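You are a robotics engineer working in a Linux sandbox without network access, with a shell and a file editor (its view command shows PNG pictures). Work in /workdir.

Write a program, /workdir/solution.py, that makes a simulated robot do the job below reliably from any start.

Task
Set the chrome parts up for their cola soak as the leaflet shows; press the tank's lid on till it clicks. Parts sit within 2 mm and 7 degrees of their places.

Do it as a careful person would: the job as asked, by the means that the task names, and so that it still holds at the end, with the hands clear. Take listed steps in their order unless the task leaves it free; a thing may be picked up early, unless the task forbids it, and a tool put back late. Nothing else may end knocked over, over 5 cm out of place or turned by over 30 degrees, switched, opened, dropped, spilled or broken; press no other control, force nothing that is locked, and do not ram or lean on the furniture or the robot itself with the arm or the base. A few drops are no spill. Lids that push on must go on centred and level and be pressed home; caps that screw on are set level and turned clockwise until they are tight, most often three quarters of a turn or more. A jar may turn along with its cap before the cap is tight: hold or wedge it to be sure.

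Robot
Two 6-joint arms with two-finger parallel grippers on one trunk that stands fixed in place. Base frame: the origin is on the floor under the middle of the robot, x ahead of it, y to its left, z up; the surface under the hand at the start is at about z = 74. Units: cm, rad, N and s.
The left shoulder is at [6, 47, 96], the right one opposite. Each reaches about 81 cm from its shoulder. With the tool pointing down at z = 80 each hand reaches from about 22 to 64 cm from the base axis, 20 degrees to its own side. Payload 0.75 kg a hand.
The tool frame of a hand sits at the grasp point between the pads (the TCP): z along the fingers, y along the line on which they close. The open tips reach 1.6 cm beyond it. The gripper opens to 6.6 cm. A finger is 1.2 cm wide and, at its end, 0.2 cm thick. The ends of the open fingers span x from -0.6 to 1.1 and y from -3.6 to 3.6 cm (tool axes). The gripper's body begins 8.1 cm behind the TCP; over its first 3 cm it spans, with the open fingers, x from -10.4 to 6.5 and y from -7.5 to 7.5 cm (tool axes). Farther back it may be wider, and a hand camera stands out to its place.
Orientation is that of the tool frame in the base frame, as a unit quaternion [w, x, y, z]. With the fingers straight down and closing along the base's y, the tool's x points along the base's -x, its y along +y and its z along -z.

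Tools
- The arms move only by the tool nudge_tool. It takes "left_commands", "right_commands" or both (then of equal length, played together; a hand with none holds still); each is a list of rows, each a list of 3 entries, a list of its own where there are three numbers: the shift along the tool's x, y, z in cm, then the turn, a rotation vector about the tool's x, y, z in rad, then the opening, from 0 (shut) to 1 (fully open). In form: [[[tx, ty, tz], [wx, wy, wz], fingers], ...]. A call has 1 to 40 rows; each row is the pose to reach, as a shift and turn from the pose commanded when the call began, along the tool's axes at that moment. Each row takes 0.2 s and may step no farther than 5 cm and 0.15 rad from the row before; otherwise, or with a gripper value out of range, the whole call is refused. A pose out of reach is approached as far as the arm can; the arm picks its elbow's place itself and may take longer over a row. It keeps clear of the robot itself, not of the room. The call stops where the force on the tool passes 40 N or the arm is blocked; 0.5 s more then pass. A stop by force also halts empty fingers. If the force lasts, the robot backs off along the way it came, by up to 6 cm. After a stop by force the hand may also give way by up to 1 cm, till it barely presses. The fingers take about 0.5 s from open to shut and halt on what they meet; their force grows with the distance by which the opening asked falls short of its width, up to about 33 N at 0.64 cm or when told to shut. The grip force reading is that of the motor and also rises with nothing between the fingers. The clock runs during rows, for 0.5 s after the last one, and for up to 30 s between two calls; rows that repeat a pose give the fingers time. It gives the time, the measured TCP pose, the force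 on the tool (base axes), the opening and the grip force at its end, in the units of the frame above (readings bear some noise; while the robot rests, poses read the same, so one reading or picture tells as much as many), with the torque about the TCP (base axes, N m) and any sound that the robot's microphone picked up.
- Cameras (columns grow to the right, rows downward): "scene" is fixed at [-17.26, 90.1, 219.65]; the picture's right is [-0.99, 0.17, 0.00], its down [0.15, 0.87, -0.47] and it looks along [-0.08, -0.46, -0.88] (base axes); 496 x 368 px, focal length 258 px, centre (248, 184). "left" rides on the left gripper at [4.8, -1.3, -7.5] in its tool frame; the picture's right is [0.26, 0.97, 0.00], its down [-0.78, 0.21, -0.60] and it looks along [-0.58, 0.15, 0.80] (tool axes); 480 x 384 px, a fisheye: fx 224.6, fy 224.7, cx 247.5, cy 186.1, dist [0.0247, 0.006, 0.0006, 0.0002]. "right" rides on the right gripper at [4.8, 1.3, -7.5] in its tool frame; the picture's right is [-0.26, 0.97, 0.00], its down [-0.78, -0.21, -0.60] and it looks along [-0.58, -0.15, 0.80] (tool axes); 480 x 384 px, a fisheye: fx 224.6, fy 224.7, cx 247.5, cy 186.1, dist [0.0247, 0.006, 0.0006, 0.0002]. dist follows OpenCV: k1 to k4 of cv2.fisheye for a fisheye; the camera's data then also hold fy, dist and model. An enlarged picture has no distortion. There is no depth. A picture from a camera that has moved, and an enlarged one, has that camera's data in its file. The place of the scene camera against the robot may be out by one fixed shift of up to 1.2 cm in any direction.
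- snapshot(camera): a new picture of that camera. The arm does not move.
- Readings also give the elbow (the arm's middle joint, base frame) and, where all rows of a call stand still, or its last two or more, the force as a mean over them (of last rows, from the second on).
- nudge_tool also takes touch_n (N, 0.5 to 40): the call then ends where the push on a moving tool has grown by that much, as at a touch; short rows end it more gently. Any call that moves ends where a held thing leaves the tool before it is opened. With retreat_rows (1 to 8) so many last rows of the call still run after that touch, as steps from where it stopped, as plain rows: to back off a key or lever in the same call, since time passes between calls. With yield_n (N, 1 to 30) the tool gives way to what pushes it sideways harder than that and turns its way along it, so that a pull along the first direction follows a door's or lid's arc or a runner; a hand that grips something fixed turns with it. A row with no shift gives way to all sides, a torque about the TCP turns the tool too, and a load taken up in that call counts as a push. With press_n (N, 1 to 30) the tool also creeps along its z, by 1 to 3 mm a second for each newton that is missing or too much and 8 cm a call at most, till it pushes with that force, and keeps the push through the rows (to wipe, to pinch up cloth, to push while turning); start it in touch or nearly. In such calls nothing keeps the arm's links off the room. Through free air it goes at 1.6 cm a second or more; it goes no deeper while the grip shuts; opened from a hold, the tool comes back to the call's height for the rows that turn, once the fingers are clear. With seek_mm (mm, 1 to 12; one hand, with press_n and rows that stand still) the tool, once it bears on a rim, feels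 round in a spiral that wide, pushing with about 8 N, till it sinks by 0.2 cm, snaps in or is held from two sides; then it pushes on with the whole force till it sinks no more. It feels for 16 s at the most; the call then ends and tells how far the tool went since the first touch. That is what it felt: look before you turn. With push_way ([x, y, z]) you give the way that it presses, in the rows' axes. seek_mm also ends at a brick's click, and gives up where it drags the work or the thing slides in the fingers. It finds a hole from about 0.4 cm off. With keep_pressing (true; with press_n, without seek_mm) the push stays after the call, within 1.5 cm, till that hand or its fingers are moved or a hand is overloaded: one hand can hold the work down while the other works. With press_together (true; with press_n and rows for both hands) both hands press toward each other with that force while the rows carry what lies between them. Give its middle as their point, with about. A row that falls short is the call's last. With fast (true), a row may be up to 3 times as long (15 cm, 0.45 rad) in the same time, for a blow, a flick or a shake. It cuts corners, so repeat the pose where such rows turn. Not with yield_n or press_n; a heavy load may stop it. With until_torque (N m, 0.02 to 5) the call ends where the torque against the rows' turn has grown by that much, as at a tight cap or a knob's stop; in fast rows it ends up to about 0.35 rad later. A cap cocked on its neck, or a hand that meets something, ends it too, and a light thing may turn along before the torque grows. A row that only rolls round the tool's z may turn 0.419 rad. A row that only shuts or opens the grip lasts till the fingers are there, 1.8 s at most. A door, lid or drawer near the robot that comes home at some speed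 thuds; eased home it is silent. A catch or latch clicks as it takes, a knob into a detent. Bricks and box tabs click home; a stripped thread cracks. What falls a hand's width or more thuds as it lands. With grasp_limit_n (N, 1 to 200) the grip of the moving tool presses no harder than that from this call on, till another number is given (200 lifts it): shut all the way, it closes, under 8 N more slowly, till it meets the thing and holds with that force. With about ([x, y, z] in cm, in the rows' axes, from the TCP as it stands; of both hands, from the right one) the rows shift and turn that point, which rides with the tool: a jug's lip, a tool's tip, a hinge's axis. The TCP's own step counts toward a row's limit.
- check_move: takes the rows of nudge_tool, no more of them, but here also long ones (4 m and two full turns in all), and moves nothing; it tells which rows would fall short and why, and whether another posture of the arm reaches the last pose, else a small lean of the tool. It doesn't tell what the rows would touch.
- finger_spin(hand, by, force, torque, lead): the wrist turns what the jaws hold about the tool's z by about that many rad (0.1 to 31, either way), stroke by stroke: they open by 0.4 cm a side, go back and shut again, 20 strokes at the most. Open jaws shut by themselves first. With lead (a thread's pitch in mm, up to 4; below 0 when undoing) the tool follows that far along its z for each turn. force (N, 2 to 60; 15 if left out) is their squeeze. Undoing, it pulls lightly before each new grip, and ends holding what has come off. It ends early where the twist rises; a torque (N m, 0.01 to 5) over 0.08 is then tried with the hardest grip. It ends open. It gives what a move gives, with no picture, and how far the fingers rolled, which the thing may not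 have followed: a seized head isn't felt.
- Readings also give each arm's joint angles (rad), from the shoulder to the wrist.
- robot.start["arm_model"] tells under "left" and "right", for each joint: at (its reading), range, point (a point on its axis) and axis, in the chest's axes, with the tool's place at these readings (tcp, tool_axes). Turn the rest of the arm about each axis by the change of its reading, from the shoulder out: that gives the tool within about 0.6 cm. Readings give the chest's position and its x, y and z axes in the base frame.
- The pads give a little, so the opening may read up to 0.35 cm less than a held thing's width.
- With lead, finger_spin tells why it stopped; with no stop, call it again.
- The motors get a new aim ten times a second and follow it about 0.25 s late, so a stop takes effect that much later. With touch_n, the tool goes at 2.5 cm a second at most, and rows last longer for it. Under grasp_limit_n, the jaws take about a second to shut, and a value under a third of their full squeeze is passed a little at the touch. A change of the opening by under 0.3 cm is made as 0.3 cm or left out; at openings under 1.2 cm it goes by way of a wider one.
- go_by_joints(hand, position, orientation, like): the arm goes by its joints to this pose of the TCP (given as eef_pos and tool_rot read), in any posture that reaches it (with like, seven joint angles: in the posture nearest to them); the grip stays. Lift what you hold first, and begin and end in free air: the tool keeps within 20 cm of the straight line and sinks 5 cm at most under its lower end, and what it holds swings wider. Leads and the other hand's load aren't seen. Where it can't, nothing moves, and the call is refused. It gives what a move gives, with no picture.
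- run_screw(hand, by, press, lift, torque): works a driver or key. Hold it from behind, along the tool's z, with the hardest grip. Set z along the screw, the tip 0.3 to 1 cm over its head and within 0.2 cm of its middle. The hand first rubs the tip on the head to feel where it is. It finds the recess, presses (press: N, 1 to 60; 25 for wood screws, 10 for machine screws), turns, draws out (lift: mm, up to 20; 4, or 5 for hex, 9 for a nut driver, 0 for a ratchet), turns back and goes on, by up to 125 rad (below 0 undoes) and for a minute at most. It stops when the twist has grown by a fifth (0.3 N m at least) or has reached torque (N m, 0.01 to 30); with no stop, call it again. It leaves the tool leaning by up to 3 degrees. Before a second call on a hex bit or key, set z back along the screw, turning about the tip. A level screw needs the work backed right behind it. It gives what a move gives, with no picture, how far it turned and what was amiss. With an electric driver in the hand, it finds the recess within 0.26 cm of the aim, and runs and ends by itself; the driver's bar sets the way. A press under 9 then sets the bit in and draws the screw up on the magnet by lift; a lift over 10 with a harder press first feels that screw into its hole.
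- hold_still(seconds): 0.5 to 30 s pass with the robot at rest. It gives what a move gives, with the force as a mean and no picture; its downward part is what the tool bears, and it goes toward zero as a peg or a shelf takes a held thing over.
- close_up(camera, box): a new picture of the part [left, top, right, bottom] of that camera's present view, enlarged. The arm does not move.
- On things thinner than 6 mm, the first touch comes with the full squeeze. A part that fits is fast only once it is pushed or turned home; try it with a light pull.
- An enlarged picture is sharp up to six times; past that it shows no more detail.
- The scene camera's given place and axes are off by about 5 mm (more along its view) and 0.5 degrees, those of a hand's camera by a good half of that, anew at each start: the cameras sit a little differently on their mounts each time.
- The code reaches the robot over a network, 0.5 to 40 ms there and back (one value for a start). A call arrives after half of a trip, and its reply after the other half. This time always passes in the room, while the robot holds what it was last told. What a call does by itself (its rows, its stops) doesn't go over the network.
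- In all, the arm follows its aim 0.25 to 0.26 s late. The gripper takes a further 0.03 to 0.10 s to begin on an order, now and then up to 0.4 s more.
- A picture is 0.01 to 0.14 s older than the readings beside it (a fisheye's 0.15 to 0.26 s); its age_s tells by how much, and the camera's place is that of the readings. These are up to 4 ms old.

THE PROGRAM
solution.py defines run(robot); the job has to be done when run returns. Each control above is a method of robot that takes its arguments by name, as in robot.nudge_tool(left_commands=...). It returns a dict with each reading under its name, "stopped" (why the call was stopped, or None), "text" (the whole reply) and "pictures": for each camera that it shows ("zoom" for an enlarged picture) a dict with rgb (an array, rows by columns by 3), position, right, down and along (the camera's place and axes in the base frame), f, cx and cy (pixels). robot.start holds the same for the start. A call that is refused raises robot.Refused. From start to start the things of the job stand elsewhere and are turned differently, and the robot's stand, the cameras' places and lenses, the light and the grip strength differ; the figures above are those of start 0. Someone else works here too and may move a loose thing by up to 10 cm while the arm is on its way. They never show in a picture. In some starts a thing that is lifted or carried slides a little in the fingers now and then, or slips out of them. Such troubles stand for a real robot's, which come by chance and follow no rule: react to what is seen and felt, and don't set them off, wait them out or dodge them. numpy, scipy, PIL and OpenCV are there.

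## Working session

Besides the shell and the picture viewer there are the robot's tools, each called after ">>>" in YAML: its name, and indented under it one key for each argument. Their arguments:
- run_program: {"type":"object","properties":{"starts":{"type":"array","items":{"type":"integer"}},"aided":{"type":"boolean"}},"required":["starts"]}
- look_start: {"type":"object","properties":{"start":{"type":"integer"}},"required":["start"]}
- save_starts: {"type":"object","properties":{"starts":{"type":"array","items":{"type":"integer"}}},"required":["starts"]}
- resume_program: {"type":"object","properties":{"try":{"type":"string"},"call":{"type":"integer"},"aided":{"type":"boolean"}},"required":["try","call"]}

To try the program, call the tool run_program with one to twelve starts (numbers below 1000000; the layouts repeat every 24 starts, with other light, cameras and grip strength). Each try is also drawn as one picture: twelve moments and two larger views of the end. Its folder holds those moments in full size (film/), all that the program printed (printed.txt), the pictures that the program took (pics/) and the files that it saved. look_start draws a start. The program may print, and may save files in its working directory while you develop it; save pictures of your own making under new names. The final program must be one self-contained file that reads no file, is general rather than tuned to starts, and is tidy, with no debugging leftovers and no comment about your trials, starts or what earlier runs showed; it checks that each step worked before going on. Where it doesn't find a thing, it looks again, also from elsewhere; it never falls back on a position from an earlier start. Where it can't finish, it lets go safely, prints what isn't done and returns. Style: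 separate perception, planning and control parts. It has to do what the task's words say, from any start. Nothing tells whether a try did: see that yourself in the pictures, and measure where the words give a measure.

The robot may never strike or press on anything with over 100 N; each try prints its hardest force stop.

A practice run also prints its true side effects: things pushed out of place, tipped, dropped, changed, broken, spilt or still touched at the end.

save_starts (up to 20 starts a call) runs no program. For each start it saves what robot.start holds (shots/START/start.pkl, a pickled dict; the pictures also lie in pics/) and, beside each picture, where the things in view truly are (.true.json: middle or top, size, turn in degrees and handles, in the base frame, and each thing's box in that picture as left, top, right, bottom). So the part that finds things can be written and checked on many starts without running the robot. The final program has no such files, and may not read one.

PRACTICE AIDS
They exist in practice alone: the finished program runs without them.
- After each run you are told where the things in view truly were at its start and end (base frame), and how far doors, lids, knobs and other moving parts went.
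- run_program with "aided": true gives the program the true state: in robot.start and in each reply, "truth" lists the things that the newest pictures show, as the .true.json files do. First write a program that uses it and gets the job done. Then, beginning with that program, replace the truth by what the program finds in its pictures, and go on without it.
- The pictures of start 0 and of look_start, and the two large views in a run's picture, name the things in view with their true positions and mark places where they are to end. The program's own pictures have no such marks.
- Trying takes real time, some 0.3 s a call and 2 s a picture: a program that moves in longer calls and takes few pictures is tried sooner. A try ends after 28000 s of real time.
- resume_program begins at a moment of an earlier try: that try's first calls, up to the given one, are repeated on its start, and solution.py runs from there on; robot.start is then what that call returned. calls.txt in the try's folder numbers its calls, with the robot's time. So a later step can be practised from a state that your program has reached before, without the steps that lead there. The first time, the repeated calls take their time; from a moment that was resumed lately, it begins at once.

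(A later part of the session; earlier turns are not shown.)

>>> run_program:
  starts: [24,33,34,35,36,37,38,39]

```text
start 24: the program ran to its end; ended at 707 s after 611 calls; force stops 0; side effects: none; picture: runs/035_start24/film.png
truly, at the start (base frame, cm): yellow soak rack middle [60.8, 24.9, 76.9], turned 136.0 degrees; large chrome rim middle [41.1, 30.7, 75.5], turned -96.0 degrees; large chrome rim middle [39.3, 19.1, 75.5], turned -61.0 degrees; large chrome grille middle [39.2, 25.6, 76.1], turned 170.0 degrees; long chrome bumper middle [35.8, -6.2, 75.7], turned -53.0 degrees; small red funnel middle [45.9, -10.6, 77.1], turned 8.0 degrees; blue tank lid middle [59.8, -22.5, 76.0], turned -90.0 degrees; wooden funnel stand middle [45.3, -20.5, 75.6], turned -90.0 degrees; glass soak tank middle [57.8, 1.0, 77.7], turned -90.0 degrees; shipping label middle [45.5, -43.0, 81.5], turned -90.0 degrees; label feeder middle [48.1, -43.0, 77.7], turned -90.0 degrees; green project board middle [64.8, 1.0, 74.3], turned -90.0 degrees; teal club t-shirt middle [50.4, 54.1, 78.1], its own corners (two of the hem, then the upper outer ends) [[36.9, 58.5, 74.2], [50.5, 55.9, 74.1], [41.9, 46.5, 74.3], [43.5, 62.0, 74.1]], the middle of its top edge [64.4, 53.2, 74.9], 13% lying open
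truly, at the end (base frame, cm): yellow soak rack middle [45.1, 9.2, 77.4], turned -75.0 degrees; large chrome rim middle [43.8, 13.7, 76.4], turned -125.0 degrees; large chrome rim middle [46.4, 4.7, 76.4], turned -65.0 degrees; large chrome grille middle [48.5, 10.1, 77.0], turned -74.0 degrees; long chrome bumper middle [41.6, 8.3, 76.8], turned -75.0 degrees; small red funnel middle [45.1, 9.3, 83.5], turned 103.0 degrees; blue tank lid middle [45.0, 9.3, 81.4], turned -75.0 degrees; shipping label middle [45.5, -43.0, 81.5], turned -90.0 degrees; label feeder middle [48.1, -43.0, 77.7], turned -90.0 degrees; brown carton left wall middle [28.0, -59.0, 74.8], turned to 2.0 degrees (shut 90.0, open 0.0); wooden funnel stand middle [45.3, -20.5, 75.6], turned -90.0 degrees; brown carton left bottom flap middle [19.5, -59.0, 74.8], turned to 0.0 degrees (shut 90.0, open 0.0); brown carton left top flap middle [36.5, -59.0, 74.8], turned to 0.0 degrees (shut 90.0, open 0.0); brown carton middle [28.0, -62.5, 74.2], turned -90.0 degrees; teal club t-shirt middle [50.4, 54.1, 78.1], its own corners (two of the hem, then the upper outer ends) [[36.9, 58.5, 74.2], [50.5, 55.9, 74.1], [41.9, 46.5, 74.3], [43.5, 62.0, 74.1]], the middle of its top edge [64.4, 53.2, 74.9], 13% lying open; brown carton front bottom flap middle [19.1, -62.5, 74.2], turned to 0.0 degrees (shut 90.0, open 0.0)
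truly, parts that move: brown carton left wall turns from 90 (shut) to 0 (open) degrees: 2 at the start, 2 to 2 on the way, 2 at the end; brown carton left bottom flap turns from 90 (shut) to 0 (open) degrees: 0 at the start, 0 to 0 on the way, 0 at the end; brown carton left top flap turns from 90 (shut) to 0 (open) degrees: 0 at the start, 0 to 0 on the way, 0 at the end; brown carton front bottom flap turns from 90 (shut) to 0 (open) degrees: 0 at the start, 0 to 0 on the way, 0 at the end; brown carton front top flap turns from 90 (shut) to 0 (open) degrees: 0 at the start, 0 to 0 on the way, 0 at the end

start 33: the program ran to its end; ended at 1031 s after 792 calls; force stops 0; side effects: none; picture: runs/035_start33/film.png
truly, at the start (base frame, cm): yellow soak rack middle [60.8, 25.1, 76.9], turned -115.0 degrees; large chrome rim middle [29.5, 13.4, 74.9], turned 142.0 degrees; large chrome grille middle [42.1, -2.9, 76.1], turned 172.0 degrees; long chrome bumper middle [34.7, -15.2, 74.7], turned -107.0 degrees; small red funnel middle [38.6, 6.9, 77.1], turned 81.0 degrees; blue tank lid middle [59.0, -15.4, 76.0], turned -108.0 degrees; wooden funnel stand middle [45.3, -15.5, 75.6], turned -90.0 degrees; shipping label middle [45.5, -38.0, 81.5], turned -90.0 degrees; label feeder middle [48.1, -38.0, 77.7], turned -90.0 degrees; glass soak tank middle [57.8, 6.0, 77.7], turned -90.0 degrees; green project board middle [64.8, 6.0, 74.3], turned -90.0 degrees
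truly, at the end (base frame, cm): yellow soak rack middle [44.9, 4.0, 77.4], turned -98.0 degrees; large chrome rim middle [45.5, 8.7, 76.4], turned -171.0 degrees; large chrome rim middle [44.2, -0.6, 76.4], turned -61.0 degrees; large chrome grille middle [48.4, 3.5, 77.0], turned -98.0 degrees; long chrome bumper middle [41.3, 4.5, 76.8], turned -98.0 degrees; small red funnel middle [44.9, 4.0, 83.5], turned 88.0 degrees; blue tank lid middle [44.9, 4.1, 81.4], turned -98.0 degrees; shipping label middle [45.5, -38.0, 81.5], turned -90.0 degrees; brown carton left wall middle [28.0, -54.0, 74.8], turned to 2.0 degrees (shut 90.0, open 0.0); label feeder middle [48.1, -38.0, 77.7], turned -90.0 degrees; brown carton left bottom flap middle [19.5, -54.0, 74.8], turned to 0.0 degrees (shut 90.0, open 0.0); brown carton left top flap middle [36.5, -54.0, 74.8], turned to 0.0 degrees (shut 90.0, open 0.0); brown carton middle [28.0, -57.5, 74.2], turned -90.0 degrees; brown carton front bottom flap middle [19.1, -57.5, 74.2], turned to 0.0 degrees (shut 90.0, open 0.0); brown carton front top flap middle [36.9, -57.5, 74.2], turned to 0.0 degrees (shut 90.0, open 0.0); blue rim set box middle [48.0, -52.5, 75.5], turned -90.0 degrees
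truly, parts that move: brown carton left wall turns from 90 (shut) to 0 (open) degrees: 2 at the start, 2 to 2 on the way, 2 at the end; brown carton left bottom flap turns from 90 (shut) to 0 (open) degrees: 0 at the start, 0 to 0 on the way, 0 at the end; brown carton left top flap turns from 90 (shut) to 0 (open) degrees: 0 at the start, 0 to 0 on the way, 0 at the end; brown carton front bottom flap turns from 90 (shut) to 0 (open) degrees: 0 at the start, 0 to 0 on the way, 0 at the end; brown carton front top flap turns from 90 (shut) to 0 (open) degrees: 0 at the start, 0 to 0 on the way, 0 at the end
Trouble: the lid does not show where it should be

start 34: the program ran to its end; ended at 811 s after 681 calls; force stops 0; side effects: none; picture: runs/035_start34/film.png
truly, at the start (base frame, cm): yellow soak rack middle [35.4, 11.7, 76.7], turned 88.0 degrees; large chrome rim middle [49.0, 30.5, 75.5], turned -78.0 degrees; large chrome rim middle [36.3, -6.6, 75.2], turned 12.0 degrees; large chrome grille middle [55.8, 17.3, 76.1], turned 76.0 degrees; long chrome bumper middle [36.5, -17.1, 75.8], turned -67.0 degrees; small red funnel middle [44.8, -0.3, 77.1], turned -7.0 degrees; blue tank lid middle [58.9, -21.7, 76.0], turned 76.0 degrees; shipping label middle [45.5, -43.0, 81.5], turned -90.0 degrees; label feeder middle [48.1, -43.0, 77.7], turned -90.0 degrees; wooden funnel stand middle [45.3, -20.5, 75.6], turned -90.0 degrees; glass soak tank middle [57.8, 1.0, 77.7], turned -90.0 degrees; blue rim set box middle [48.0, -57.5, 75.5], turned -90.0 degrees; brown carton left top flap middle [36.5, -59.0, 74.8], turned to 0.0 degrees (shut 90.0, open 0.0); cola can middle [81.8, -28.0, 80.7], turned -90.0 degrees; brown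 carton front top flap middle [36.9, -62.5, 74.2], turned to 0.0 degrees (shut 90.0, open 0.0); brown carton left wall middle [28.0, -59.0, 74.8], turned to 2.0 degrees (shut 90.0, open 0.0)
truly, at the end (base frame, cm): yellow soak rack middle [43.7, 2.6, 77.4], turned -74.0 degrees; large chrome rim middle [42.4, 7.1, 76.4], turned -118.0 degrees; large chrome rim middle [45.0, -1.9, 76.4], turned 69.0 degrees; large chrome grille middle [47.2, 3.6, 77.0], turned 106.0 degrees; long chrome bumper middle [40.2, 1.7, 76.8], turned -74.0 degrees; small red funnel middle [43.6, 2.7, 83.5], turned -95.0 degrees; blue tank lid middle [43.7, 2.6, 81.4], turned 107.0 degrees; shipping label middle [45.5, -43.0, 81.5], turned -90.0 degrees; label feeder middle [48.1, -43.0, 77.7], turned -90.0 degrees; brown carton left wall middle [28.0, -59.0, 74.8], turned to 2.0 degrees (shut 90.0, open 0.0); brown carton left bottom flap middle [19.5, -59.0, 74.8], turned to 0.0 degrees (shut 90.0, open 0.0); wooden funnel stand middle [45.3, -20.5, 75.6], turned -90.0 degrees; brown carton left top flap middle [36.5, -59.0, 74.8], turned to 0.0 degrees (shut 90.0, open 0.0); brown carton middle [28.0, -62.5, 74.2], turned -90.0 degrees; teal club t-shirt middle [50.5, 54.1, 78.1], its own corners (two of the hem, then the upper outer ends) [[36.9, 58.5, 74.2], [50.5, 55.9, 74.1], [41.9, 46.4, 74.3], [43.5, 62.0, 74.1]], the middle of its top edge [64.4, 53.2, 74.9], 13% lying open; brown carton front bottom flap middle [19.1, -62.5, 74.2], turned to 0.0 degrees (shut 90.0, open 0.0)
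truly, parts that move: brown carton left top flap turns from 90 (shut) to 0 (open) degrees: 0 at the start, 0 to 0 on the way, 0 at the end; brown carton front top flap turns from 90 (shut) to 0 (open) degrees: 0 at the start, 0 to 0 on the way, 0 at the end; brown carton left wall turns from 90 (shut) to 0 (open) degrees: 2 at the start, 2 to 2 on the way, 2 at the end; brown carton left bottom flap turns from 90 (shut) to 0 (open) degrees: 0 at the start, 0 to 0 on the way, 0 at the end; brown carton front bottom flap turns from 90 (shut) to 0 (open) degrees: 0 at the start, 0 to 0 on the way, 0 at the end
Trouble: the fingers stand at 0.0 cm and do not hold the rim

start 35: the program ran to its end; ended at 801 s after 707 calls; force stops 0; side effects: none; picture: runs/035_start35/film.png
truly, at the start (base frame, cm): yellow soak rack middle [60.5, 32.2, 76.9], turned -117.0 degrees; large chrome rim middle [41.7, 39.9, 75.5], turned 5.0 degrees; large chrome rim middle [45.4, -2.8, 75.5], turned 166.0 degrees; large chrome grille middle [36.1, 2.7, 75.5], turned 74.0 degrees; long chrome bumper middle [38.8, -9.0, 75.9], turned -173.0 degrees; small red funnel middle [38.2, -18.6, 77.1], turned -96.0 degrees; blue tank lid middle [59.8, -17.5, 76.0], turned -90.0 degrees; wooden funnel stand middle [45.3, -15.5, 75.6], turned -90.0 degrees; glass soak tank middle [57.8, 6.0, 77.7], turned -90.0 degrees; shipping label middle [45.5, -38.0, 81.5], turned -90.0 degrees; green project board middle [64.8, 6.0, 74.3], turned -90.0 degrees; label feeder middle [48.1, -38.0, 77.7], turned -90.0 degrees
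truly, at the end (base frame, cm): yellow soak rack middle [45.3, 4.8, 77.4], turned -85.0 degrees; large chrome rim middle [44.9, 9.4, 76.4], turned -78.0 degrees; large chrome rim middle [45.7, 0.1, 76.4], turned -64.0 degrees; large chrome grille middle [48.9, 5.0, 77.0], turned 95.0 degrees; long chrome bumper middle [41.7, 4.5, 76.8], turned -85.0 degrees; small red funnel middle [45.2, 4.8, 83.5], turned 135.0 degrees; blue tank lid middle [45.2, 4.8, 81.4], turned -85.0 degrees; shipping label middle [45.5, -38.0, 81.5], turned -90.0 degrees; label feeder middle [48.1, -38.0, 77.7], turned -90.0 degrees; brown carton left wall middle [28.0, -54.0, 74.8], turned to 2.0 degrees (shut 90.0, open 0.0); brown carton left bottom flap middle [19.5, -54.0, 74.8], turned to 0.0 degrees (shut 90.0, open 0.0); brown carton left top flap middle [36.5, -54.0, 74.8], turned to 0.0 degrees (shut 90.0, open 0.0); brown carton middle [28.0, -57.5, 74.2], turned -90.0 degrees; brown carton front bottom flap middle [19.1, -57.5, 74.2], turned to 0.0 degrees (shut 90.0, open 0.0); brown carton front top flap middle [36.9, -57.5, 74.2], turned to 0.0 degrees (shut 90.0, open 0.0); blue rim set box middle [48.0, -52.5, 75.5], turned -90.0 degrees
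truly, parts that move: brown carton left wall turns from 90 (shut) to 0 (open) degrees: 2 at the start, 2 to 2 on the way, 2 at the end; brown carton left bottom flap turns from 90 (shut) to 0 (open) degrees: 0 at the start, 0 to 0 on the way, 0 at the end; brown carton left top flap turns from 90 (shut) to 0 (open) degrees: 0 at the start, 0 to 0 on the way, 0 at the end; brown carton front bottom flap turns from 90 (shut) to 0 (open) degrees: 0 at the start, 0 to 0 on the way, 0 at the end; brown carton front top flap turns from 90 (shut) to 0 (open) degrees: 0 at the start, 0 to 0 on the way, 0 at the end

start 36: the program ran to its end; ended at 996 s after 808 calls; force stops 0; side effects: none; picture: runs/035_start36/film.png
truly, at the start (base frame, cm): yellow soak rack middle [59.3, 13.5, 76.9], turned -90.0 degrees; large chrome rim middle [46.2, 27.5, 75.4], turned 26.0 degrees; large chrome rim middle [30.7, 16.1, 74.9], turned -44.0 degrees; large chrome grille middle [45.4, 10.5, 76.1], turned -130.0 degrees; long chrome bumper middle [35.6, 4.0, 75.8], turned 179.0 degrees; small red funnel middle [35.4, -10.7, 75.6], turned 27.0 degrees; blue tank lid middle [59.8, -32.5, 76.0], turned -90.0 degrees; wooden funnel stand middle [45.3, -30.5, 75.6], turned -90.0 degrees; glass soak tank middle [57.8, -9.0, 77.7], turned -90.0 degrees; teal club t-shirt middle [50.5, 44.1, 78.1], its own corners (two of the hem, then the upper outer ends) [[36.9, 48.5, 74.2], [50.5, 45.9, 74.1], [41.9, 36.4, 74.3], [43.5, 52.0, 74.1]], the middle of its top edge [64.4, 43.2, 74.9], 13% lying open; green project board middle [64.8, -9.0, 74.3], turned -90.0 degrees; shipping label middle [45.5, -53.0, 81.5], turned -90.0 degrees; label feeder middle [48.1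, -53.0, 77.7], turned -90.0 degrees
truly, at the end (base frame, cm): yellow soak rack middle [44.1, 0.7, 77.4], turned -80.0 degrees; large chrome rim middle [43.3, 5.3, 76.4], turned -142.0 degrees; large chrome rim middle [44.9, -4.0, 76.4], turned 97.0 degrees; large chrome grille middle [47.7, 1.3, 77.0], turned 100.0 degrees; long chrome bumper middle [40.6, 0.0, 76.8], turned -80.0 degrees; small red funnel middle [44.1, 0.7, 83.5], turned 172.0 degrees; blue tank lid middle [44.1, 0.6, 81.4], turned -80.0 degrees; shipping label middle [45.5, -53.0, 81.5], turned -90.0 degrees; wooden funnel stand middle [45.3, -30.5, 75.6], turned -90.0 degrees; teal club t-shirt middle [50.5, 44.1, 78.1], its own corners (two of the hem, then the upper outer ends) [[36.9, 48.5, 74.2], [50.5, 45.9, 74.1], [41.9, 36.4, 74.3], [43.5, 52.0, 74.1]], the middle of its top edge [64.4, 43.2, 74.9], 13% lying open; label feeder middle [48.1, -53.0, 77.7], turned -90.0 degrees; brown carton left wall middle [28.0, -69.0, 74.8], turned to 2.0 degrees (shut 90.0, open 0.0); brown carton left bottom flap middle [19.5, -69.0, 74.8], turned to 0.0 degrees (shut 90.0, open 0.0); brown carton left top flap middle [36.5, -69.0, 74.8], turned to 0.0 degrees (shut 90.0, open 0.0)
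truly, parts that move: brown carton left wall turns from 90 (shut) to 0 (open) degrees: 2 at the start, 2 to 2 on the way, 2 at the end; brown carton left bottom flap turns from 90 (shut) to 0 (open) degrees: 0 at the start, 0 to 0 on the way, 0 at the end; brown carton left top flap turns from 90 (shut) to 0 (open) degrees: 0 at the start, 0 to 0 on the way, 0 at the end; brown carton front top flap turns from 90 (shut) to 0 (open) degrees: 0 at the start, 0 to 0 on the way, 0 at the end
Trouble: the rack is not quite where it was
Trouble: the rim does not show where it should be

start 37: the program ran to its end; ended at 1013 s after 822 calls; force stops 0; side effects: none; picture: runs/035_start37/film.png
truly, at the start (base frame, cm): yellow soak rack middle [34.8, 12.8, 76.7], turned -104.0 degrees; large chrome rim middle [46.2, 28.8, 75.5], turned -111.0 degrees; large chrome rim middle [41.2, -1.0, 75.5], turned 101.0 degrees; large chrome grille middle [38.2, -10.7, 76.1], turned 46.0 degrees; long chrome bumper middle [57.6, 19.5, 75.9], turned 79.0 degrees; small red funnel middle [37.0, -29.3, 76.5], turned 76.0 degrees; blue tank lid middle [59.8, -27.5, 76.0], turned -90.0 degrees; wooden funnel stand middle [45.3, -25.5, 75.6], turned -90.0 degrees; glass soak tank middle [57.8, -4.0, 77.7], turned -90.0 degrees; green project board middle [64.8, -4.0, 74.3], turned -90.0 degrees
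truly, at the end (base frame, cm): yellow soak rack middle [44.4, -6.9, 77.4], turned -80.0 degrees; large chrome rim middle [45.3, -11.5, 76.4], turned 22.0 degrees; large chrome rim middle [43.6, -2.3, 76.4], turned 158.0 degrees; large chrome grille middle [48.0, -6.2, 77.0], turned -80.0 degrees; long chrome bumper middle [40.9, -7.5, 76.8], turned -79.0 degrees; small red funnel middle [44.5, -6.9, 83.5], turned -131.0 degrees; blue tank lid middle [44.5, -6.9, 81.4], turned -80.0 degrees; shipping label middle [45.5, -48.0, 81.5], turned -90.0 degrees; wooden funnel stand middle [45.3, -25.5, 75.6], turned -90.0 degrees; label feeder middle [48.1, -48.0, 77.7], turned -90.0 degrees; teal club t-shirt middle [50.4, 49.1, 78.1], its own corners (two of the hem, then the upper outer ends) [[36.9, 53.5, 74.2], [50.5, 50.9, 74.1], [41.9, 41.5, 74.3], [43.5, 57.0, 74.1]], the middle of its top edge [64.4, 48.2, 74.9], 13% lying open; brown carton left wall middle [28.0, -64.0, 74.8], turned to 2.0 degrees (shut 90.0, open 0.0); brown carton left bottom flap middle [19.5, -64.0, 74.8], turned to 0.0 degrees (shut 90.0, open 0.0); brown carton left top flap middle [36.5, -64.0, 74.8], turned to 0.0 degrees (shut 90.0, open 0.0); brown carton middle [28.0, -67.5, 74.2], turned -90.0 degrees; glass soak tank middle [44.5, -6.9, 77.7], turned -80.0 degrees
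truly, parts that move: brown carton left wall turns from 90 (shut) to 0 (open) degrees: 2 at the start, 2 to 2 on the way, 2 at the end; brown carton left bottom flap turns from 90 (shut) to 0 (open) degrees: 0 at the start, 0 to 0 on the way, 0 at the end; brown carton left top flap turns from 90 (shut) to 0 (open) degrees: 0 at the start, 0 to 0 on the way, 0 at the end; brown carton front bottom flap turns from 90 (shut) to 0 (open) degrees: 0 at the start, 0 to 0 on the way, 0 at the end; brown carton front top flap turns from 90 (shut) to 0 (open) degrees: 0 at the start, 0 to 0 on the way, 0 at the end
Trouble: the rack does not show where it should be

start 38: the program ran to its end; ended at 1191 s after 907 calls; force stops 0; side effects: none; picture: runs/035_start38/film.png
truly, at the start (base frame, cm): yellow soak rack middle [59.3, 18.5, 76.9], turned -90.0 degrees; large chrome rim middle [60.6, 29.3, 75.5], turned 13.0 degrees; large chrome rim middle [36.7, 10.8, 75.3], turned -145.0 degrees; large chrome grille middle [40.1, 0.2, 76.1], turned -126.0 degrees; long chrome bumper middle [41.3, -7.1, 75.9], turned -172.0 degrees; small red funnel middle [37.0, -19.2, 76.5], turned -46.0 degrees; blue tank lid middle [58.6, -29.1, 76.0], turned 87.0 degrees; wooden funnel stand middle [45.3, -25.5, 75.6], turned -90.0 degrees; teal club t-shirt middle [50.4, 49.1, 78.1], its own corners (two of the hem, then the upper outer ends) [[36.9, 53.5, 74.2], [50.5, 50.9, 74.1], [41.9, 41.5, 74.3], [43.5, 57.0, 74.1]], the middle of its top edge [64.4, 48.2, 74.9], 13% lying open; glass soak tank middle [57.8, -4.0, 77.7], turned -90.0 degrees; shipping label middle [45.5, -48.0, 81.5], turned -90.0 degrees
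truly, at the end (base frame, cm): yellow soak rack middle [46.5, 0.8, 77.4], turned -102.0 degrees; large chrome rim middle [45.5, -3.8, 76.4], turned -138.0 degrees; large chrome rim middle [47.5, 5.4, 76.4], turned -174.0 degrees; large chrome grille middle [50.0, 0.1, 77.0], turned -102.0 degrees; long chrome bumper middle [43.0, 1.6, 76.8], turned 78.0 degrees; small red funnel middle [46.5, 0.8, 83.5], turned -172.0 degrees; blue tank lid middle [46.6, 0.8, 81.4], turned 77.0 degrees; shipping label middle [45.5, -48.0, 81.5], turned -90.0 degrees; wooden funnel stand middle [45.3, -25.5, 75.6], turned -90.0 degrees; label feeder middle [48.1, -48.0, 77.7], turned -90.0 degrees; teal club t-shirt middle [50.4, 49.1, 78.1], its own corners (two of the hem, then the upper outer ends) [[36.9, 53.5, 74.2], [50.5, 50.9, 74.1], [41.9, 41.5, 74.3], [43.5, 57.0, 74.1]], the middle of its top edge [64.4, 48.2, 74.9], 13% lying open; brown carton left wall middle [28.0, -64.0, 74.8], turned to 2.0 degrees (shut 90.0, open 0.0); brown carton left bottom flap middle [19.5, -64.0, 74.8], turned to 0.0 degrees (shut 90.0, open 0.0); brown carton left top flap middle [36.5, -64.0, 74.8], turned to 0.0 degrees (shut 90.0, open 0.0); brown carton middle [28.0, -67.5, 74.2], turned -90.0 degrees; brown carton front bottom flap middle [19.1, -67.5, 74.2], turned to 0.0 degrees (shut 90.0, open 0.0)
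truly, parts that move: brown carton left wall turns from 90 (shut) to 0 (open) degrees: 2 at the start, 2 to 2 on the way, 2 at the end; brown carton left bottom flap turns from 90 (shut) to 0 (open) degrees: 0 at the start, 0 to 0 on the way, 0 at the end; brown carton left top flap turns from 90 (shut) to 0 (open) degrees: 0 at the start, 0 to 0 on the way, 0 at the end; brown carton front bottom flap turns from 90 (shut) to 0 (open) degrees: 0 at the start, 0 to 0 on the way, 0 at the end; brown carton front top flap turns from 90 (shut) to 0 (open) degrees: 0 at the start, 0 to 0 on the way, 0 at the end
Trouble: the right arm was stopped on its way: stopped in row 18 (right hand): the held thing left the tool; the commanded pose is now the measured one
Trouble: the tank does not show where it should be

start 39: the program ran to its end; ended at 756 s after 620 calls; force stops 0; side effects: none; picture: runs/035_start39/film.png
truly, at the start (base frame, cm): yellow soak rack middle [55.1, 30.1, 76.9], turned -80.0 degrees; large chrome rim middle [36.4, 37.0, 75.2], turned 156.0 degrees; large chrome rim middle [40.4, 29.0, 75.5], turned 50.0 degrees; large chrome grille middle [39.7, 8.3, 76.1], turned -108.0 degrees; long chrome bumper middle [36.3, -13.7, 75.8], turned 127.0 degrees; small red funnel middle [38.8, -2.9, 77.1], turned -115.0 degrees; blue tank lid middle [59.8, -17.5, 76.0], turned -90.0 degrees; wooden funnel stand middle [45.3, -15.5, 75.6], turned -90.0 degrees; shipping label middle [45.5, -38.0, 81.5], turned -90.0 degrees; label feeder middle [48.1, -38.0, 77.7], turned -90.0 degrees; glass soak tank middle [57.8, 6.0, 77.7], turned -90.0 degrees; green project board middle [64.8, 6.0, 74.3], turned -90.0 degrees
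truly, at the end (base frame, cm): yellow soak rack middle [43.9, 9.7, 77.4], turned -87.0 degrees; large chrome rim middle [43.6, 14.4, 76.4], turned 75.0 degrees; large chrome rim middle [44.2, 5.0, 76.4], turned 158.0 degrees; large chrome grille middle [47.5, 9.8, 77.0], turned -87.0 degrees; long chrome bumper middle [40.3, 9.5, 76.8], turned -87.0 degrees; small red funnel middle [43.9, 9.7, 83.5], turned -99.0 degrees; blue tank lid middle [43.9, 9.7, 81.4], turned -87.0 degrees; shipping label middle [45.5, -38.0, 81.5], turned -90.0 degrees; brown carton left wall middle [28.0, -54.0, 74.8], turned to 2.0 degrees (shut 90.0, open 0.0); label feeder middle [48.1, -38.0, 77.7], turned -90.0 degrees; brown carton left bottom flap middle [19.5, -54.0, 74.8], turned to 0.0 degrees (shut 90.0, open 0.0); brown carton left top flap middle [36.5, -54.0, 74.8], turned to 0.0 degrees (shut 90.0, open 0.0); brown carton middle [28.0, -57.5, 74.2], turned -90.0 degrees; brown carton front bottom flap middle [19.1, -57.5, 74.2], turned to 0.0 degrees (shut 90.0, open 0.0); brown carton front top flap middle [36.9, -57.5, 74.2], turned to 0.0 degrees (shut 90.0, open 0.0); blue rim set box middle [48.0, -52.5, 75.5], turned -90.0 degrees
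truly, parts that move: brown carton left wall turns from 90 (shut) to 0 (open) degrees: 2 at the start, 2 to 2 on the way, 2 at the end; brown carton left bottom flap turns from 90 (shut) to 0 (open) degrees: 0 at the start, 0 to 0 on the way, 0 at the end; brown carton left top flap turns from 90 (shut) to 0 (open) degrees: 0 at the start, 0 to 0 on the way, 0 at the end; brown carton front bottom flap turns from 90 (shut) to 0 (open) degrees: 0 at the start, 0 to 0 on the way, 0 at the end; brown carton front top flap turns from 90 (shut) to 0 (open) degrees: 0 at the start, 0 to 0 on the way, 0 at the end
```

View /workdir/runs/035_start37/film.png

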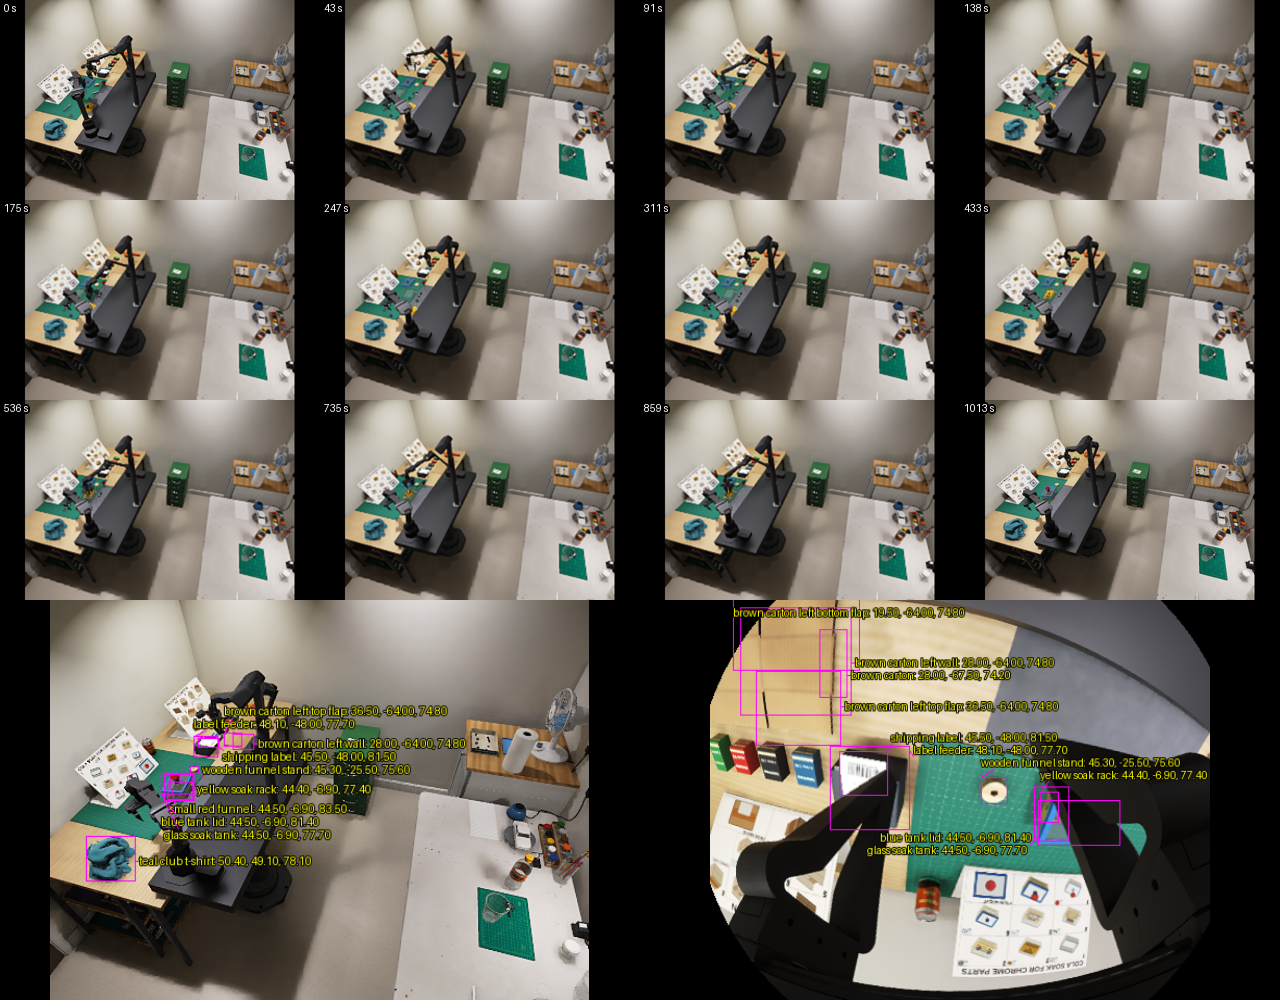

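View /workdir/start0/pics/000_scene.png

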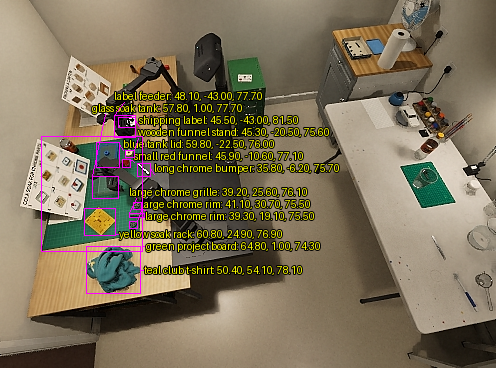

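```bash
cd /workdir; ls; cat sel.sh lg.sh; ls runs/035_start37 runs/035_start37/film | head -80 | tr '\n' ' '
```

```text
anc.py
anchors.pkl
base_dev.py
build.py
c1.py
c2.py
c3.py
c4.py
c5.py
c6.py
c7.py
cal.pkl
d1.py
d2.py
d3.py
dev.py
dev_ctl.py
dev_meas.py
dev_survey.py
draw.py
e1.py
e2.py
e3.py
e4.py
e5.py
e6.py
ed.py
f1.py
f2.py
f3.py
fr.py
fr2.py
fx.py
g1.py
g2.py
hf.py
ins.sh
kin0.py
layouts.py
lg.sh
lib.py
lidlog.sh
log.txt
lt.py
meas.py
mont.py
off.py
p1.py
p2.py
pics
plot.py
q1.py
q10.py
q11.py
q12.py
q13.py
q14.py
q15.py
q16.py
q17.py
q18.py
q18b.py
q19.py
q2.py
q20.py
q21.py
q22.py
q23.py
q24.py
q25.py
q3.py
q30.py
q31.py
q32.py
q33.py
q34.py
q35.py
q36.py
q4.py
q5.py
q6.py
q7.py
q8.py
q9.py
replay.py
runs
sel.sh
shots
smoke.py
solution.py
src
src_bak1
src_bak2
src_bak3
src_bak4
src_bak5
src_bak6
st.py
start0
sv.py
t1.py
t2.py
t3.py
t4.py
t5.py
t6.py
t7.py
t8.py
t_a.py
t_b.py
t_c.py
t_d.py
t_e.py
tune.py
v
vis0.py
#!/bin/sh
awk -v a=$2 -v b=$3 '{n=substr($1,2)+0} n>=a&&n<=b' runs/$1/log.txt | grep -v -e CHECK -e 'anchor True' | cut -c1-${4:-200}
#!/bin/sh
# short log: lg.sh RUN
grep -v -e anchor -e CHECK -e '\] fit' -e '\] settle' -e pushed -e '\] sunk' -e release -e STATE runs/$1/log.txt | cut -c1-${2:-170}
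runs/035_start37: calls.txt ck0.pkl ck162.pkl ck168.pkl ck214.pkl ck225.pkl ck257.pkl ck269.pkl ck280.pkl ck317.pkl ck330.pkl ck363.pkl ck376.pkl ck416.pkl ck427.pkl ck438.pkl ck471.pkl ck483.pkl ck519.pkl ck532.pkl ck566.pkl ck577.pkl ck591.pkl ck612.pkl ck623.pkl ck637.pkl ck655.pkl ck666.pkl ck678.pkl ck698.pkl ck709.pkl ck71.pkl ck724.pkl ck769.pkl ck780.pkl ck821.pkl film film.png fits.pkl fits0.jpg fits1.jpg fits2.jpg fits3.jpg fits4.jpg fits5.jpg fits6.jpg fits7.jpg fits8.jpg fits9.jpg log.txt pics printed.txt rec.pkl solution.py  runs/035_start37/film: 00_0s.png 01_43s.png 02_91s.png 03_138s.png 04_175s.png 05_247s.png 06_311s.png 07_433s.png 08_536s.png 09_735s.png 10_859s.png 11_1013s.png 
```

```bash
cd /workdir; ls v pics | head -80 | tr '\n' ' '; for s in 33 34 36 37 38; do echo == $s; grep -B7 -A1 TROUBLE runs/035_start$s/log.txt | grep -v CHECK | cut -c1-140; done
```

```text
pics:  v: a.jpg a.png b.png bumper.png cols.pkl funnel.png grille.png lid.png o1.txt o2.txt rack.png rim.png sv_025_start1.pkl sv_026_start3.pkl sv_026_start4.pkl sv_026_start8.pkl tank.png == 33
[568] height bumper 0.06 (0.3 -0.4 0.4 mm; 0.2 0.2 -0.0 deg)
[568] STATE ack(0.09 0.07 0.59 0/0) rim(4.71 0.01 0.40 15/1) rim(-4.71 -0.02 0.40 -15/0) lle(0.03 3.66 0.44 -0/0) per(0.03 -3.57 0.44 -0/0)
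[568] pick right lid 1.0 tilt 28
[573] anchor True (-0.7 1.5 -0.6 mm; -0.0 -0.1 -0.0 deg)
[573] fit lid q0.22 seen 101 (-8.1 2.6 -0.1 mm; -0.2 -0.0 -0.4 deg)
[573] fit lid q0.23 seen 101 (-7.4 5.0 -0.1 mm; -0.2 -0.1 -0.5 deg)
[573] TROUBLE Trouble('the lid does not show where it should be')
== 34
[279] pick left rim 1.1 tilt 30
[284] anchor True (0.3 -0.4 0.3 mm; -0.1 0.1 0.2 deg)
[285] fit rim q0.66 seen 26 (-1.0 -0.4 -0.5 mm; -1.0 2.7 -0.0 deg)
[285] fit rim q0.64 seen 26 (-0.8 0.1 -0.3 mm; 0.7 1.9 -0.0 deg)
[287] settle 0 0.04 (-0.2 0.2 0.3 mm; -0.2 0.2 0.3 deg)
[288] settle 1 0.12 (-0.2 -1.1 0.8 mm; -0.5 0.1 -0.0 deg)
[292] settle 4 0.06 (0.0 0.5 0.3 mm; 0.1 -0.0 -0.3 deg)
[294] TROUBLE Trouble('the fingers stand at 0.0 cm and do not hold the rim')
== 36
[160] fit tank q0.65 seen 91 (0.5 -0.2 -0.8 mm; -0.1 0.4 -1.0 deg)
[160] STATE 
[160] pick left rack 1.9 tilt 36
[165] anchor True (-0.4 -0.4 0.7 mm; -0.1 -0.1 -0.0 deg)
[166] fit rack q0.48 seen 205 (-3.7 6.1 0.1 mm; 0.1 -0.2 -6.3 deg)
[166] fit rack q0.72 seen 205 (-3.3 10.1 0.1 mm; 0.1 -0.2 -6.4 deg)
[166] TROUBLE Trouble('the rack is not quite where it was')
--
[268] fit rack q0.58 seen 415 (0.9 0.2 0.9 mm; -0.0 0.1 0.2 deg)
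[268] STATE ack(-0.01 0.09 0.59 0/0)
[268] pick left rim 0.8 tilt 0
[273] anchor True (0.5 -0.2 -0.4 mm; 0.2 -0.1 0.2 deg)
[274] fit rim q0.00 seen 28 (-0.2 -0.2 -0.0 mm; 0.0 0.0 -0.0 deg)
[274] fit rim q0.03 seen 28 (-1.1 -7.3 0.0 mm; -0.0 -0.0 0.0 deg)
[274] TROUBLE Trouble('the rim does not show where it should be')
== 37
[162] fit tank q0.69 seen 94 (1.8 -2.0 -0.8 mm; 0.0 -0.1 -1.1 deg)
[162] STATE 
[162] pick right rack 1.5 tilt 29
[167] anchor True (-0.1 -0.1 -1.9 mm; -0.1 -0.1 0.1 deg)
[168] fit rack q0.06 seen 204 (-2.5 1.5 -0.3 mm; 0.0 -0.1 -0.6 deg)
[168] fit rack q0.07 seen 202 (-0.3 4.7 0.0 mm; -0.3 0.8 -4.5 deg)
[168] TROUBLE Trouble('the rack does not show where it should be')
== 38
[73] anchor True (0.5 0.2 0.5 mm; -0.1 -0.7 -0.2 deg)
[74] fit bumper q0.44 seen 47 (-0.3 1.8 1.4 mm; 5.3 2.0 -0.2 deg)
[74] fit bumper q0.45 seen 46 (-0.3 2.0 1.3 mm; 5.8 2.1 -0.2 deg)
[77] settle 1 0.09 (0.4 -0.5 -1.4 mm; -0.1 0.2 0.0 deg)
[78] settle 1 0.06 (-0.5 0.3 0.2 mm; -0.1 0.6 -0.0 deg)
[79] settle 1 0.12 (0.2 0.6 1.2 mm; -0.2 0.5 0.2 deg)
[83] STOP nudge_tool stopped in row 18 (right hand): the held thing left the tool; the commanded pose is now the measured one
[83] TROUBLE Trouble('the right arm was stopped on its way: stopped in row 18 (right hand): the held thing left the tool; the commanded pose
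[83] put_away right bumper
--
[286] settle 0 0.08 (0.6 0.3 0.5 mm; -0.1 -0.2 0.3 deg)
[290] settle 1 2.21 (9.1 -10.0 42.7 mm; -3.9 -1.5 1.3 deg)
[292] anchor True (-0.4 -0.5 -0.6 mm; 0.1 0.0 0.2 deg)
[292] fit rack held q0.38 seen 114 (-0.6 1.0 1.4 mm; 0.8 0.7 0.3 deg)
[292] fit rack held q0.59 seen 111 (-0.5 4.1 8.2 mm; 3.3 1.1 -0.2 deg)
[292] fit rack held q0.61 seen 112 (-0.5 3.8 8.5 mm; 4.0 1.2 -0.2 deg)
[292] fit tank q0.16 seen 20 (-0.5 -1.5 -0.0 mm; -0.1 -0.0 -0.0 deg)
[292] TROUBLE Trouble('the tank does not show where it should be')
[292] put_away left rack
```

```bash
cd /workdir && for s in 33 34 36 37 38; do echo == $s; grep "STOCK" runs/035_start$s/log.txt | cut -c1-260; done; ./sel.sh 035_start38 280 300 170;  ./lg.sh 035_start36 | head -24
```

```text
== 33
[69] STOCK ack(60.6 25.4 77.0 -115/0) lid(58.9 -15.1 76.0 72/0) nel(38.5 7.1 77.2 1/3) ank(57.6 6.3 77.6 -90/0) and(45.2 -15.2 75.6 0/0) rim(29.4 13.6 74.9 -0/0) rim(52.2 42.0 75.6 -0/4) lle(41.9 -2.6 76.1 172/2) per(34.6 -14.9 74.6 -107/91)
[619] STOCK ack(45.3 4.8 77.5 -98/0) nel(41.1 20.2 77.1 -45/0) ank(45.2 4.9 77.7 -99/0) and(45.2 -15.2 75.6 0/0) rim(44.6 0.1 76.5 -83/0) rim(46.0 9.5 76.5 -114/0) lle(48.9 4.2 77.1 -99/1) per(41.8 5.3 77.0 -99/0) lid(60.0 -9.0 76.0 72/0)
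== 34
[72] STOCK ack(35.6 11.8 76.8 88/4) lid(59.1 -21.6 76.0 76/0) nel(45.0 -0.2 77.1 0/0) ank(58.0 1.1 77.7 -90/0) and(45.5 -20.4 75.6 -0/0) rim(36.6 -6.5 75.3 0/11) rim(49.2 30.7 75.5 -1/0) lle(56.0 17.5 76.1 76/0) per(36.7 -17.0 75.6 113/5)
[351] STOCK ack(45.1 4.5 77.5 -76/0) lid(59.1 -21.6 76.0 76/0) nel(49.0 20.2 77.2 -90/0) ank(45.1 4.7 77.7 -75/0) and(45.5 -20.4 75.6 -0/0) rim(44.0 9.1 76.5 -61/1) lle(56.0 17.5 76.1 76/0) per(36.7 -17.0 75.6 113/5) rim(31.6 -0.3 74.9 -1/0)
== 36
[68] STOCK ack(59.0 13.7 76.9 -90/0) lid(59.5 -32.3 76.0 90/0) nel(35.0 -10.5 75.6 180/65) ank(57.5 -8.8 77.6 -90/0) and(45.0 -30.3 75.6 0/0) rim(45.9 27.7 75.4 -2/17) rim(30.4 16.3 74.9 1/0) lle(45.1 10.7 76.1 50/0) per(35.3 4.2 75.8 -1/5)
[212] STOCK ack(58.7 14.7 76.9 -96/0) lid(59.5 -32.3 76.0 90/0) nel(35.0 -10.5 75.6 180/65) ank(44.3 1.4 77.6 -81/0) and(45.0 -30.3 75.6 0/0) rim(45.9 27.7 75.4 -2/17) rim(30.4 16.3 74.9 1/0) lle(43.0 17.7 76.1 -30/0) per(31.0 2.7 75.4 -90/0)
[326] STOCK ack(44.4 1.4 77.5 -80/0) lid(59.5 -32.3 76.0 90/0) nel(35.0 -10.5 75.6 180/65) ank(44.3 1.4 77.7 -81/0) and(45.0 -30.3 75.6 0/0) rim(45.9 27.7 75.4 -2/17) lle(43.0 17.7 76.1 -30/0) per(31.0 2.7 75.4 -90/0) rim(30.7 23.2 74.9 -0/0)
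== 37
[71] STOCK ack(35.3 12.7 76.7 -104/4) lid(60.3 -27.6 76.0 90/0) nel(37.8 -29.2 76.7 -0/6) ank(58.3 -4.1 77.6 -90/0) and(45.8 -25.6 75.6 0/1) rim(41.7 -1.1 75.5 0/0) rim(46.7 28.7 75.5 0/0) lle(38.7 -10.8 76.1 46/1) per(58.1 19.4 75.9 79/0)
[214] STOCK lid(60.3 -27.6 76.0 90/0) nel(37.8 -29.2 76.7 -0/6) ank(45.3 -6.7 77.6 -80/0) and(45.8 -25.6 75.6 0/1) rim(31.0 -0.1 74.9 135/0) rim(46.7 28.7 75.5 0/0) lle(32.9 -10.2 75.5 -90/0) per(58.1 19.4 75.9 79/0) ack(28.7 16.8 76.3 -119/0)
== 38
[68] STOCK ack(60.1 18.3 76.9 -90/0) lid(59.4 -29.3 76.0 87/0) nel(38.0 -19.4 76.5 -0/4) ank(58.7 -4.2 77.6 -90/0) and(46.1 -25.7 75.6 -0/0) rim(61.4 29.1 75.5 1/0) rim(37.5 10.6 75.3 2/13) lle(40.9 0.0 76.1 54/0) per(42.1 -7.4 75.8 8/6)
[138] STOCK ack(60.1 18.3 76.9 -90/0) lid(59.4 -29.3 76.0 87/0) nel(38.0 -19.4 76.5 -0/4) ank(58.7 -4.2 77.6 -90/0) and(46.1 -25.7 75.6 -0/0) rim(61.4 29.1 75.5 1/0) rim(37.5 10.6 75.3 2/13) lle(40.9 0.0 76.1 54/0) per(45.7 -3.7 75.2 75/90)
[353] STOCK ack(51.0 22.3 76.9 -90/0) lid(59.4 -29.3 76.0 87/0) nel(38.0 -19.4 76.5 -0/4) and(46.1 -25.7 75.6 -0/0) rim(61.4 29.1 75.5 1/0) rim(41.0 19.8 75.5 180/3) lle(33.0 -2.7 75.5 90/0) per(28.8 19.7 74.7 -59/91) ank(47.8 1.2 77.6 -102/0)
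[281] insert left rack rack 
[286] fit rack held q0.60 seen 115 (0.6 -0.1 0.1 mm; -0.1 -0.4 0.0 deg)
[286] fit rack held q0.60 seen 115 (0.6 -0.1 0.1 mm; -0.1 -0.4 0.0 deg)
[286] fit rack held q0.60 seen 115 (0.6 -0.1 0.1 mm; -0.1 -0.4 0.0 deg)
[286] settle 0 0.08 (0.6 0.3 0.5 mm; -0.1 -0.2 0.3 deg)
[290] settle 1 2.21 (9.1 -10.0 42.7 mm; -3.9 -1.5 1.3 deg)
[292] fit rack held q0.38 seen 114 (-0.6 1.0 1.4 mm; 0.8 0.7 0.3 deg)
[292] fit rack held q0.59 seen 111 (-0.5 4.1 8.2 mm; 3.3 1.1 -0.2 deg)
[292] fit rack held q0.61 seen 112 (-0.5 3.8 8.5 mm; 4.0 1.2 -0.2 deg)
[292] fit tank q0.16 seen 20 (-0.5 -1.5 -0.0 mm; -0.1 -0.0 -0.0 deg)
[292] TROUBLE Trouble('the tank does not show where it should be')
[292] put_away left rack
[296] settle 1 0.07 (0.9 0.9 0.2 mm; -0.1 -0.3 0.4 deg)
[0] take_stock
[68] STOCK ack(59.0 13.7 76.9 -90/0) lid(59.5 -32.3 76.0 90/0) nel(35.0 -10.5 75.6 180/65) ank(57.5 -8.8 77.6 -90/0) and(45.0 -30.3 75.6 0/0) rim(45.9 27.7 75.4 -2/17) ri
[68] bring_tank
[68] move left grille 0.6 tilt 6
[68] pick left grille 0.6 tilt 6
[101] move left bumper 1.3 tilt 6
[101] pick left bumper 1.3 tilt 6
[133] drag tank 
[133] pick right tank 0.4 tilt 20
[160] pick left rack 1.9 tilt 36
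[166] TROUBLE Trouble('the rack is not quite where it was')
[166] take_stock
[212] STOCK ack(58.7 14.7 76.9 -96/0) lid(59.5 -32.3 76.0 90/0) nel(35.0 -10.5 75.6 180/65) ank(44.3 1.4 77.6 -81/0) and(45.0 -30.3 75.6 0/0) rim(45.9 27.7 75.4 -2/17) ri
[212] pick left rack 2.3 tilt 36
[227] insert left rack rack 
[251] height rack 0.09 (0.5 0.4 0.4 mm; 0.1 0.3 -0.1 deg)
[256] check_load
[268] pick left rim 0.8 tilt 0
[274] TROUBLE Trouble('the rim does not show where it should be')
[274] take_stock
[326] STOCK ack(44.4 1.4 77.5 -80/0) lid(59.5 -32.3 76.0 90/0) nel(35.0 -10.5 75.6 180/65) ank(44.3 1.4 77.7 -81/0) and(45.0 -30.3 75.6 0/0) rim(45.9 27.7 75.4 -2/17) lle
[326] check_load
[337] pick left rim 0.8 tilt 11
[349] insert left rim rim 
```

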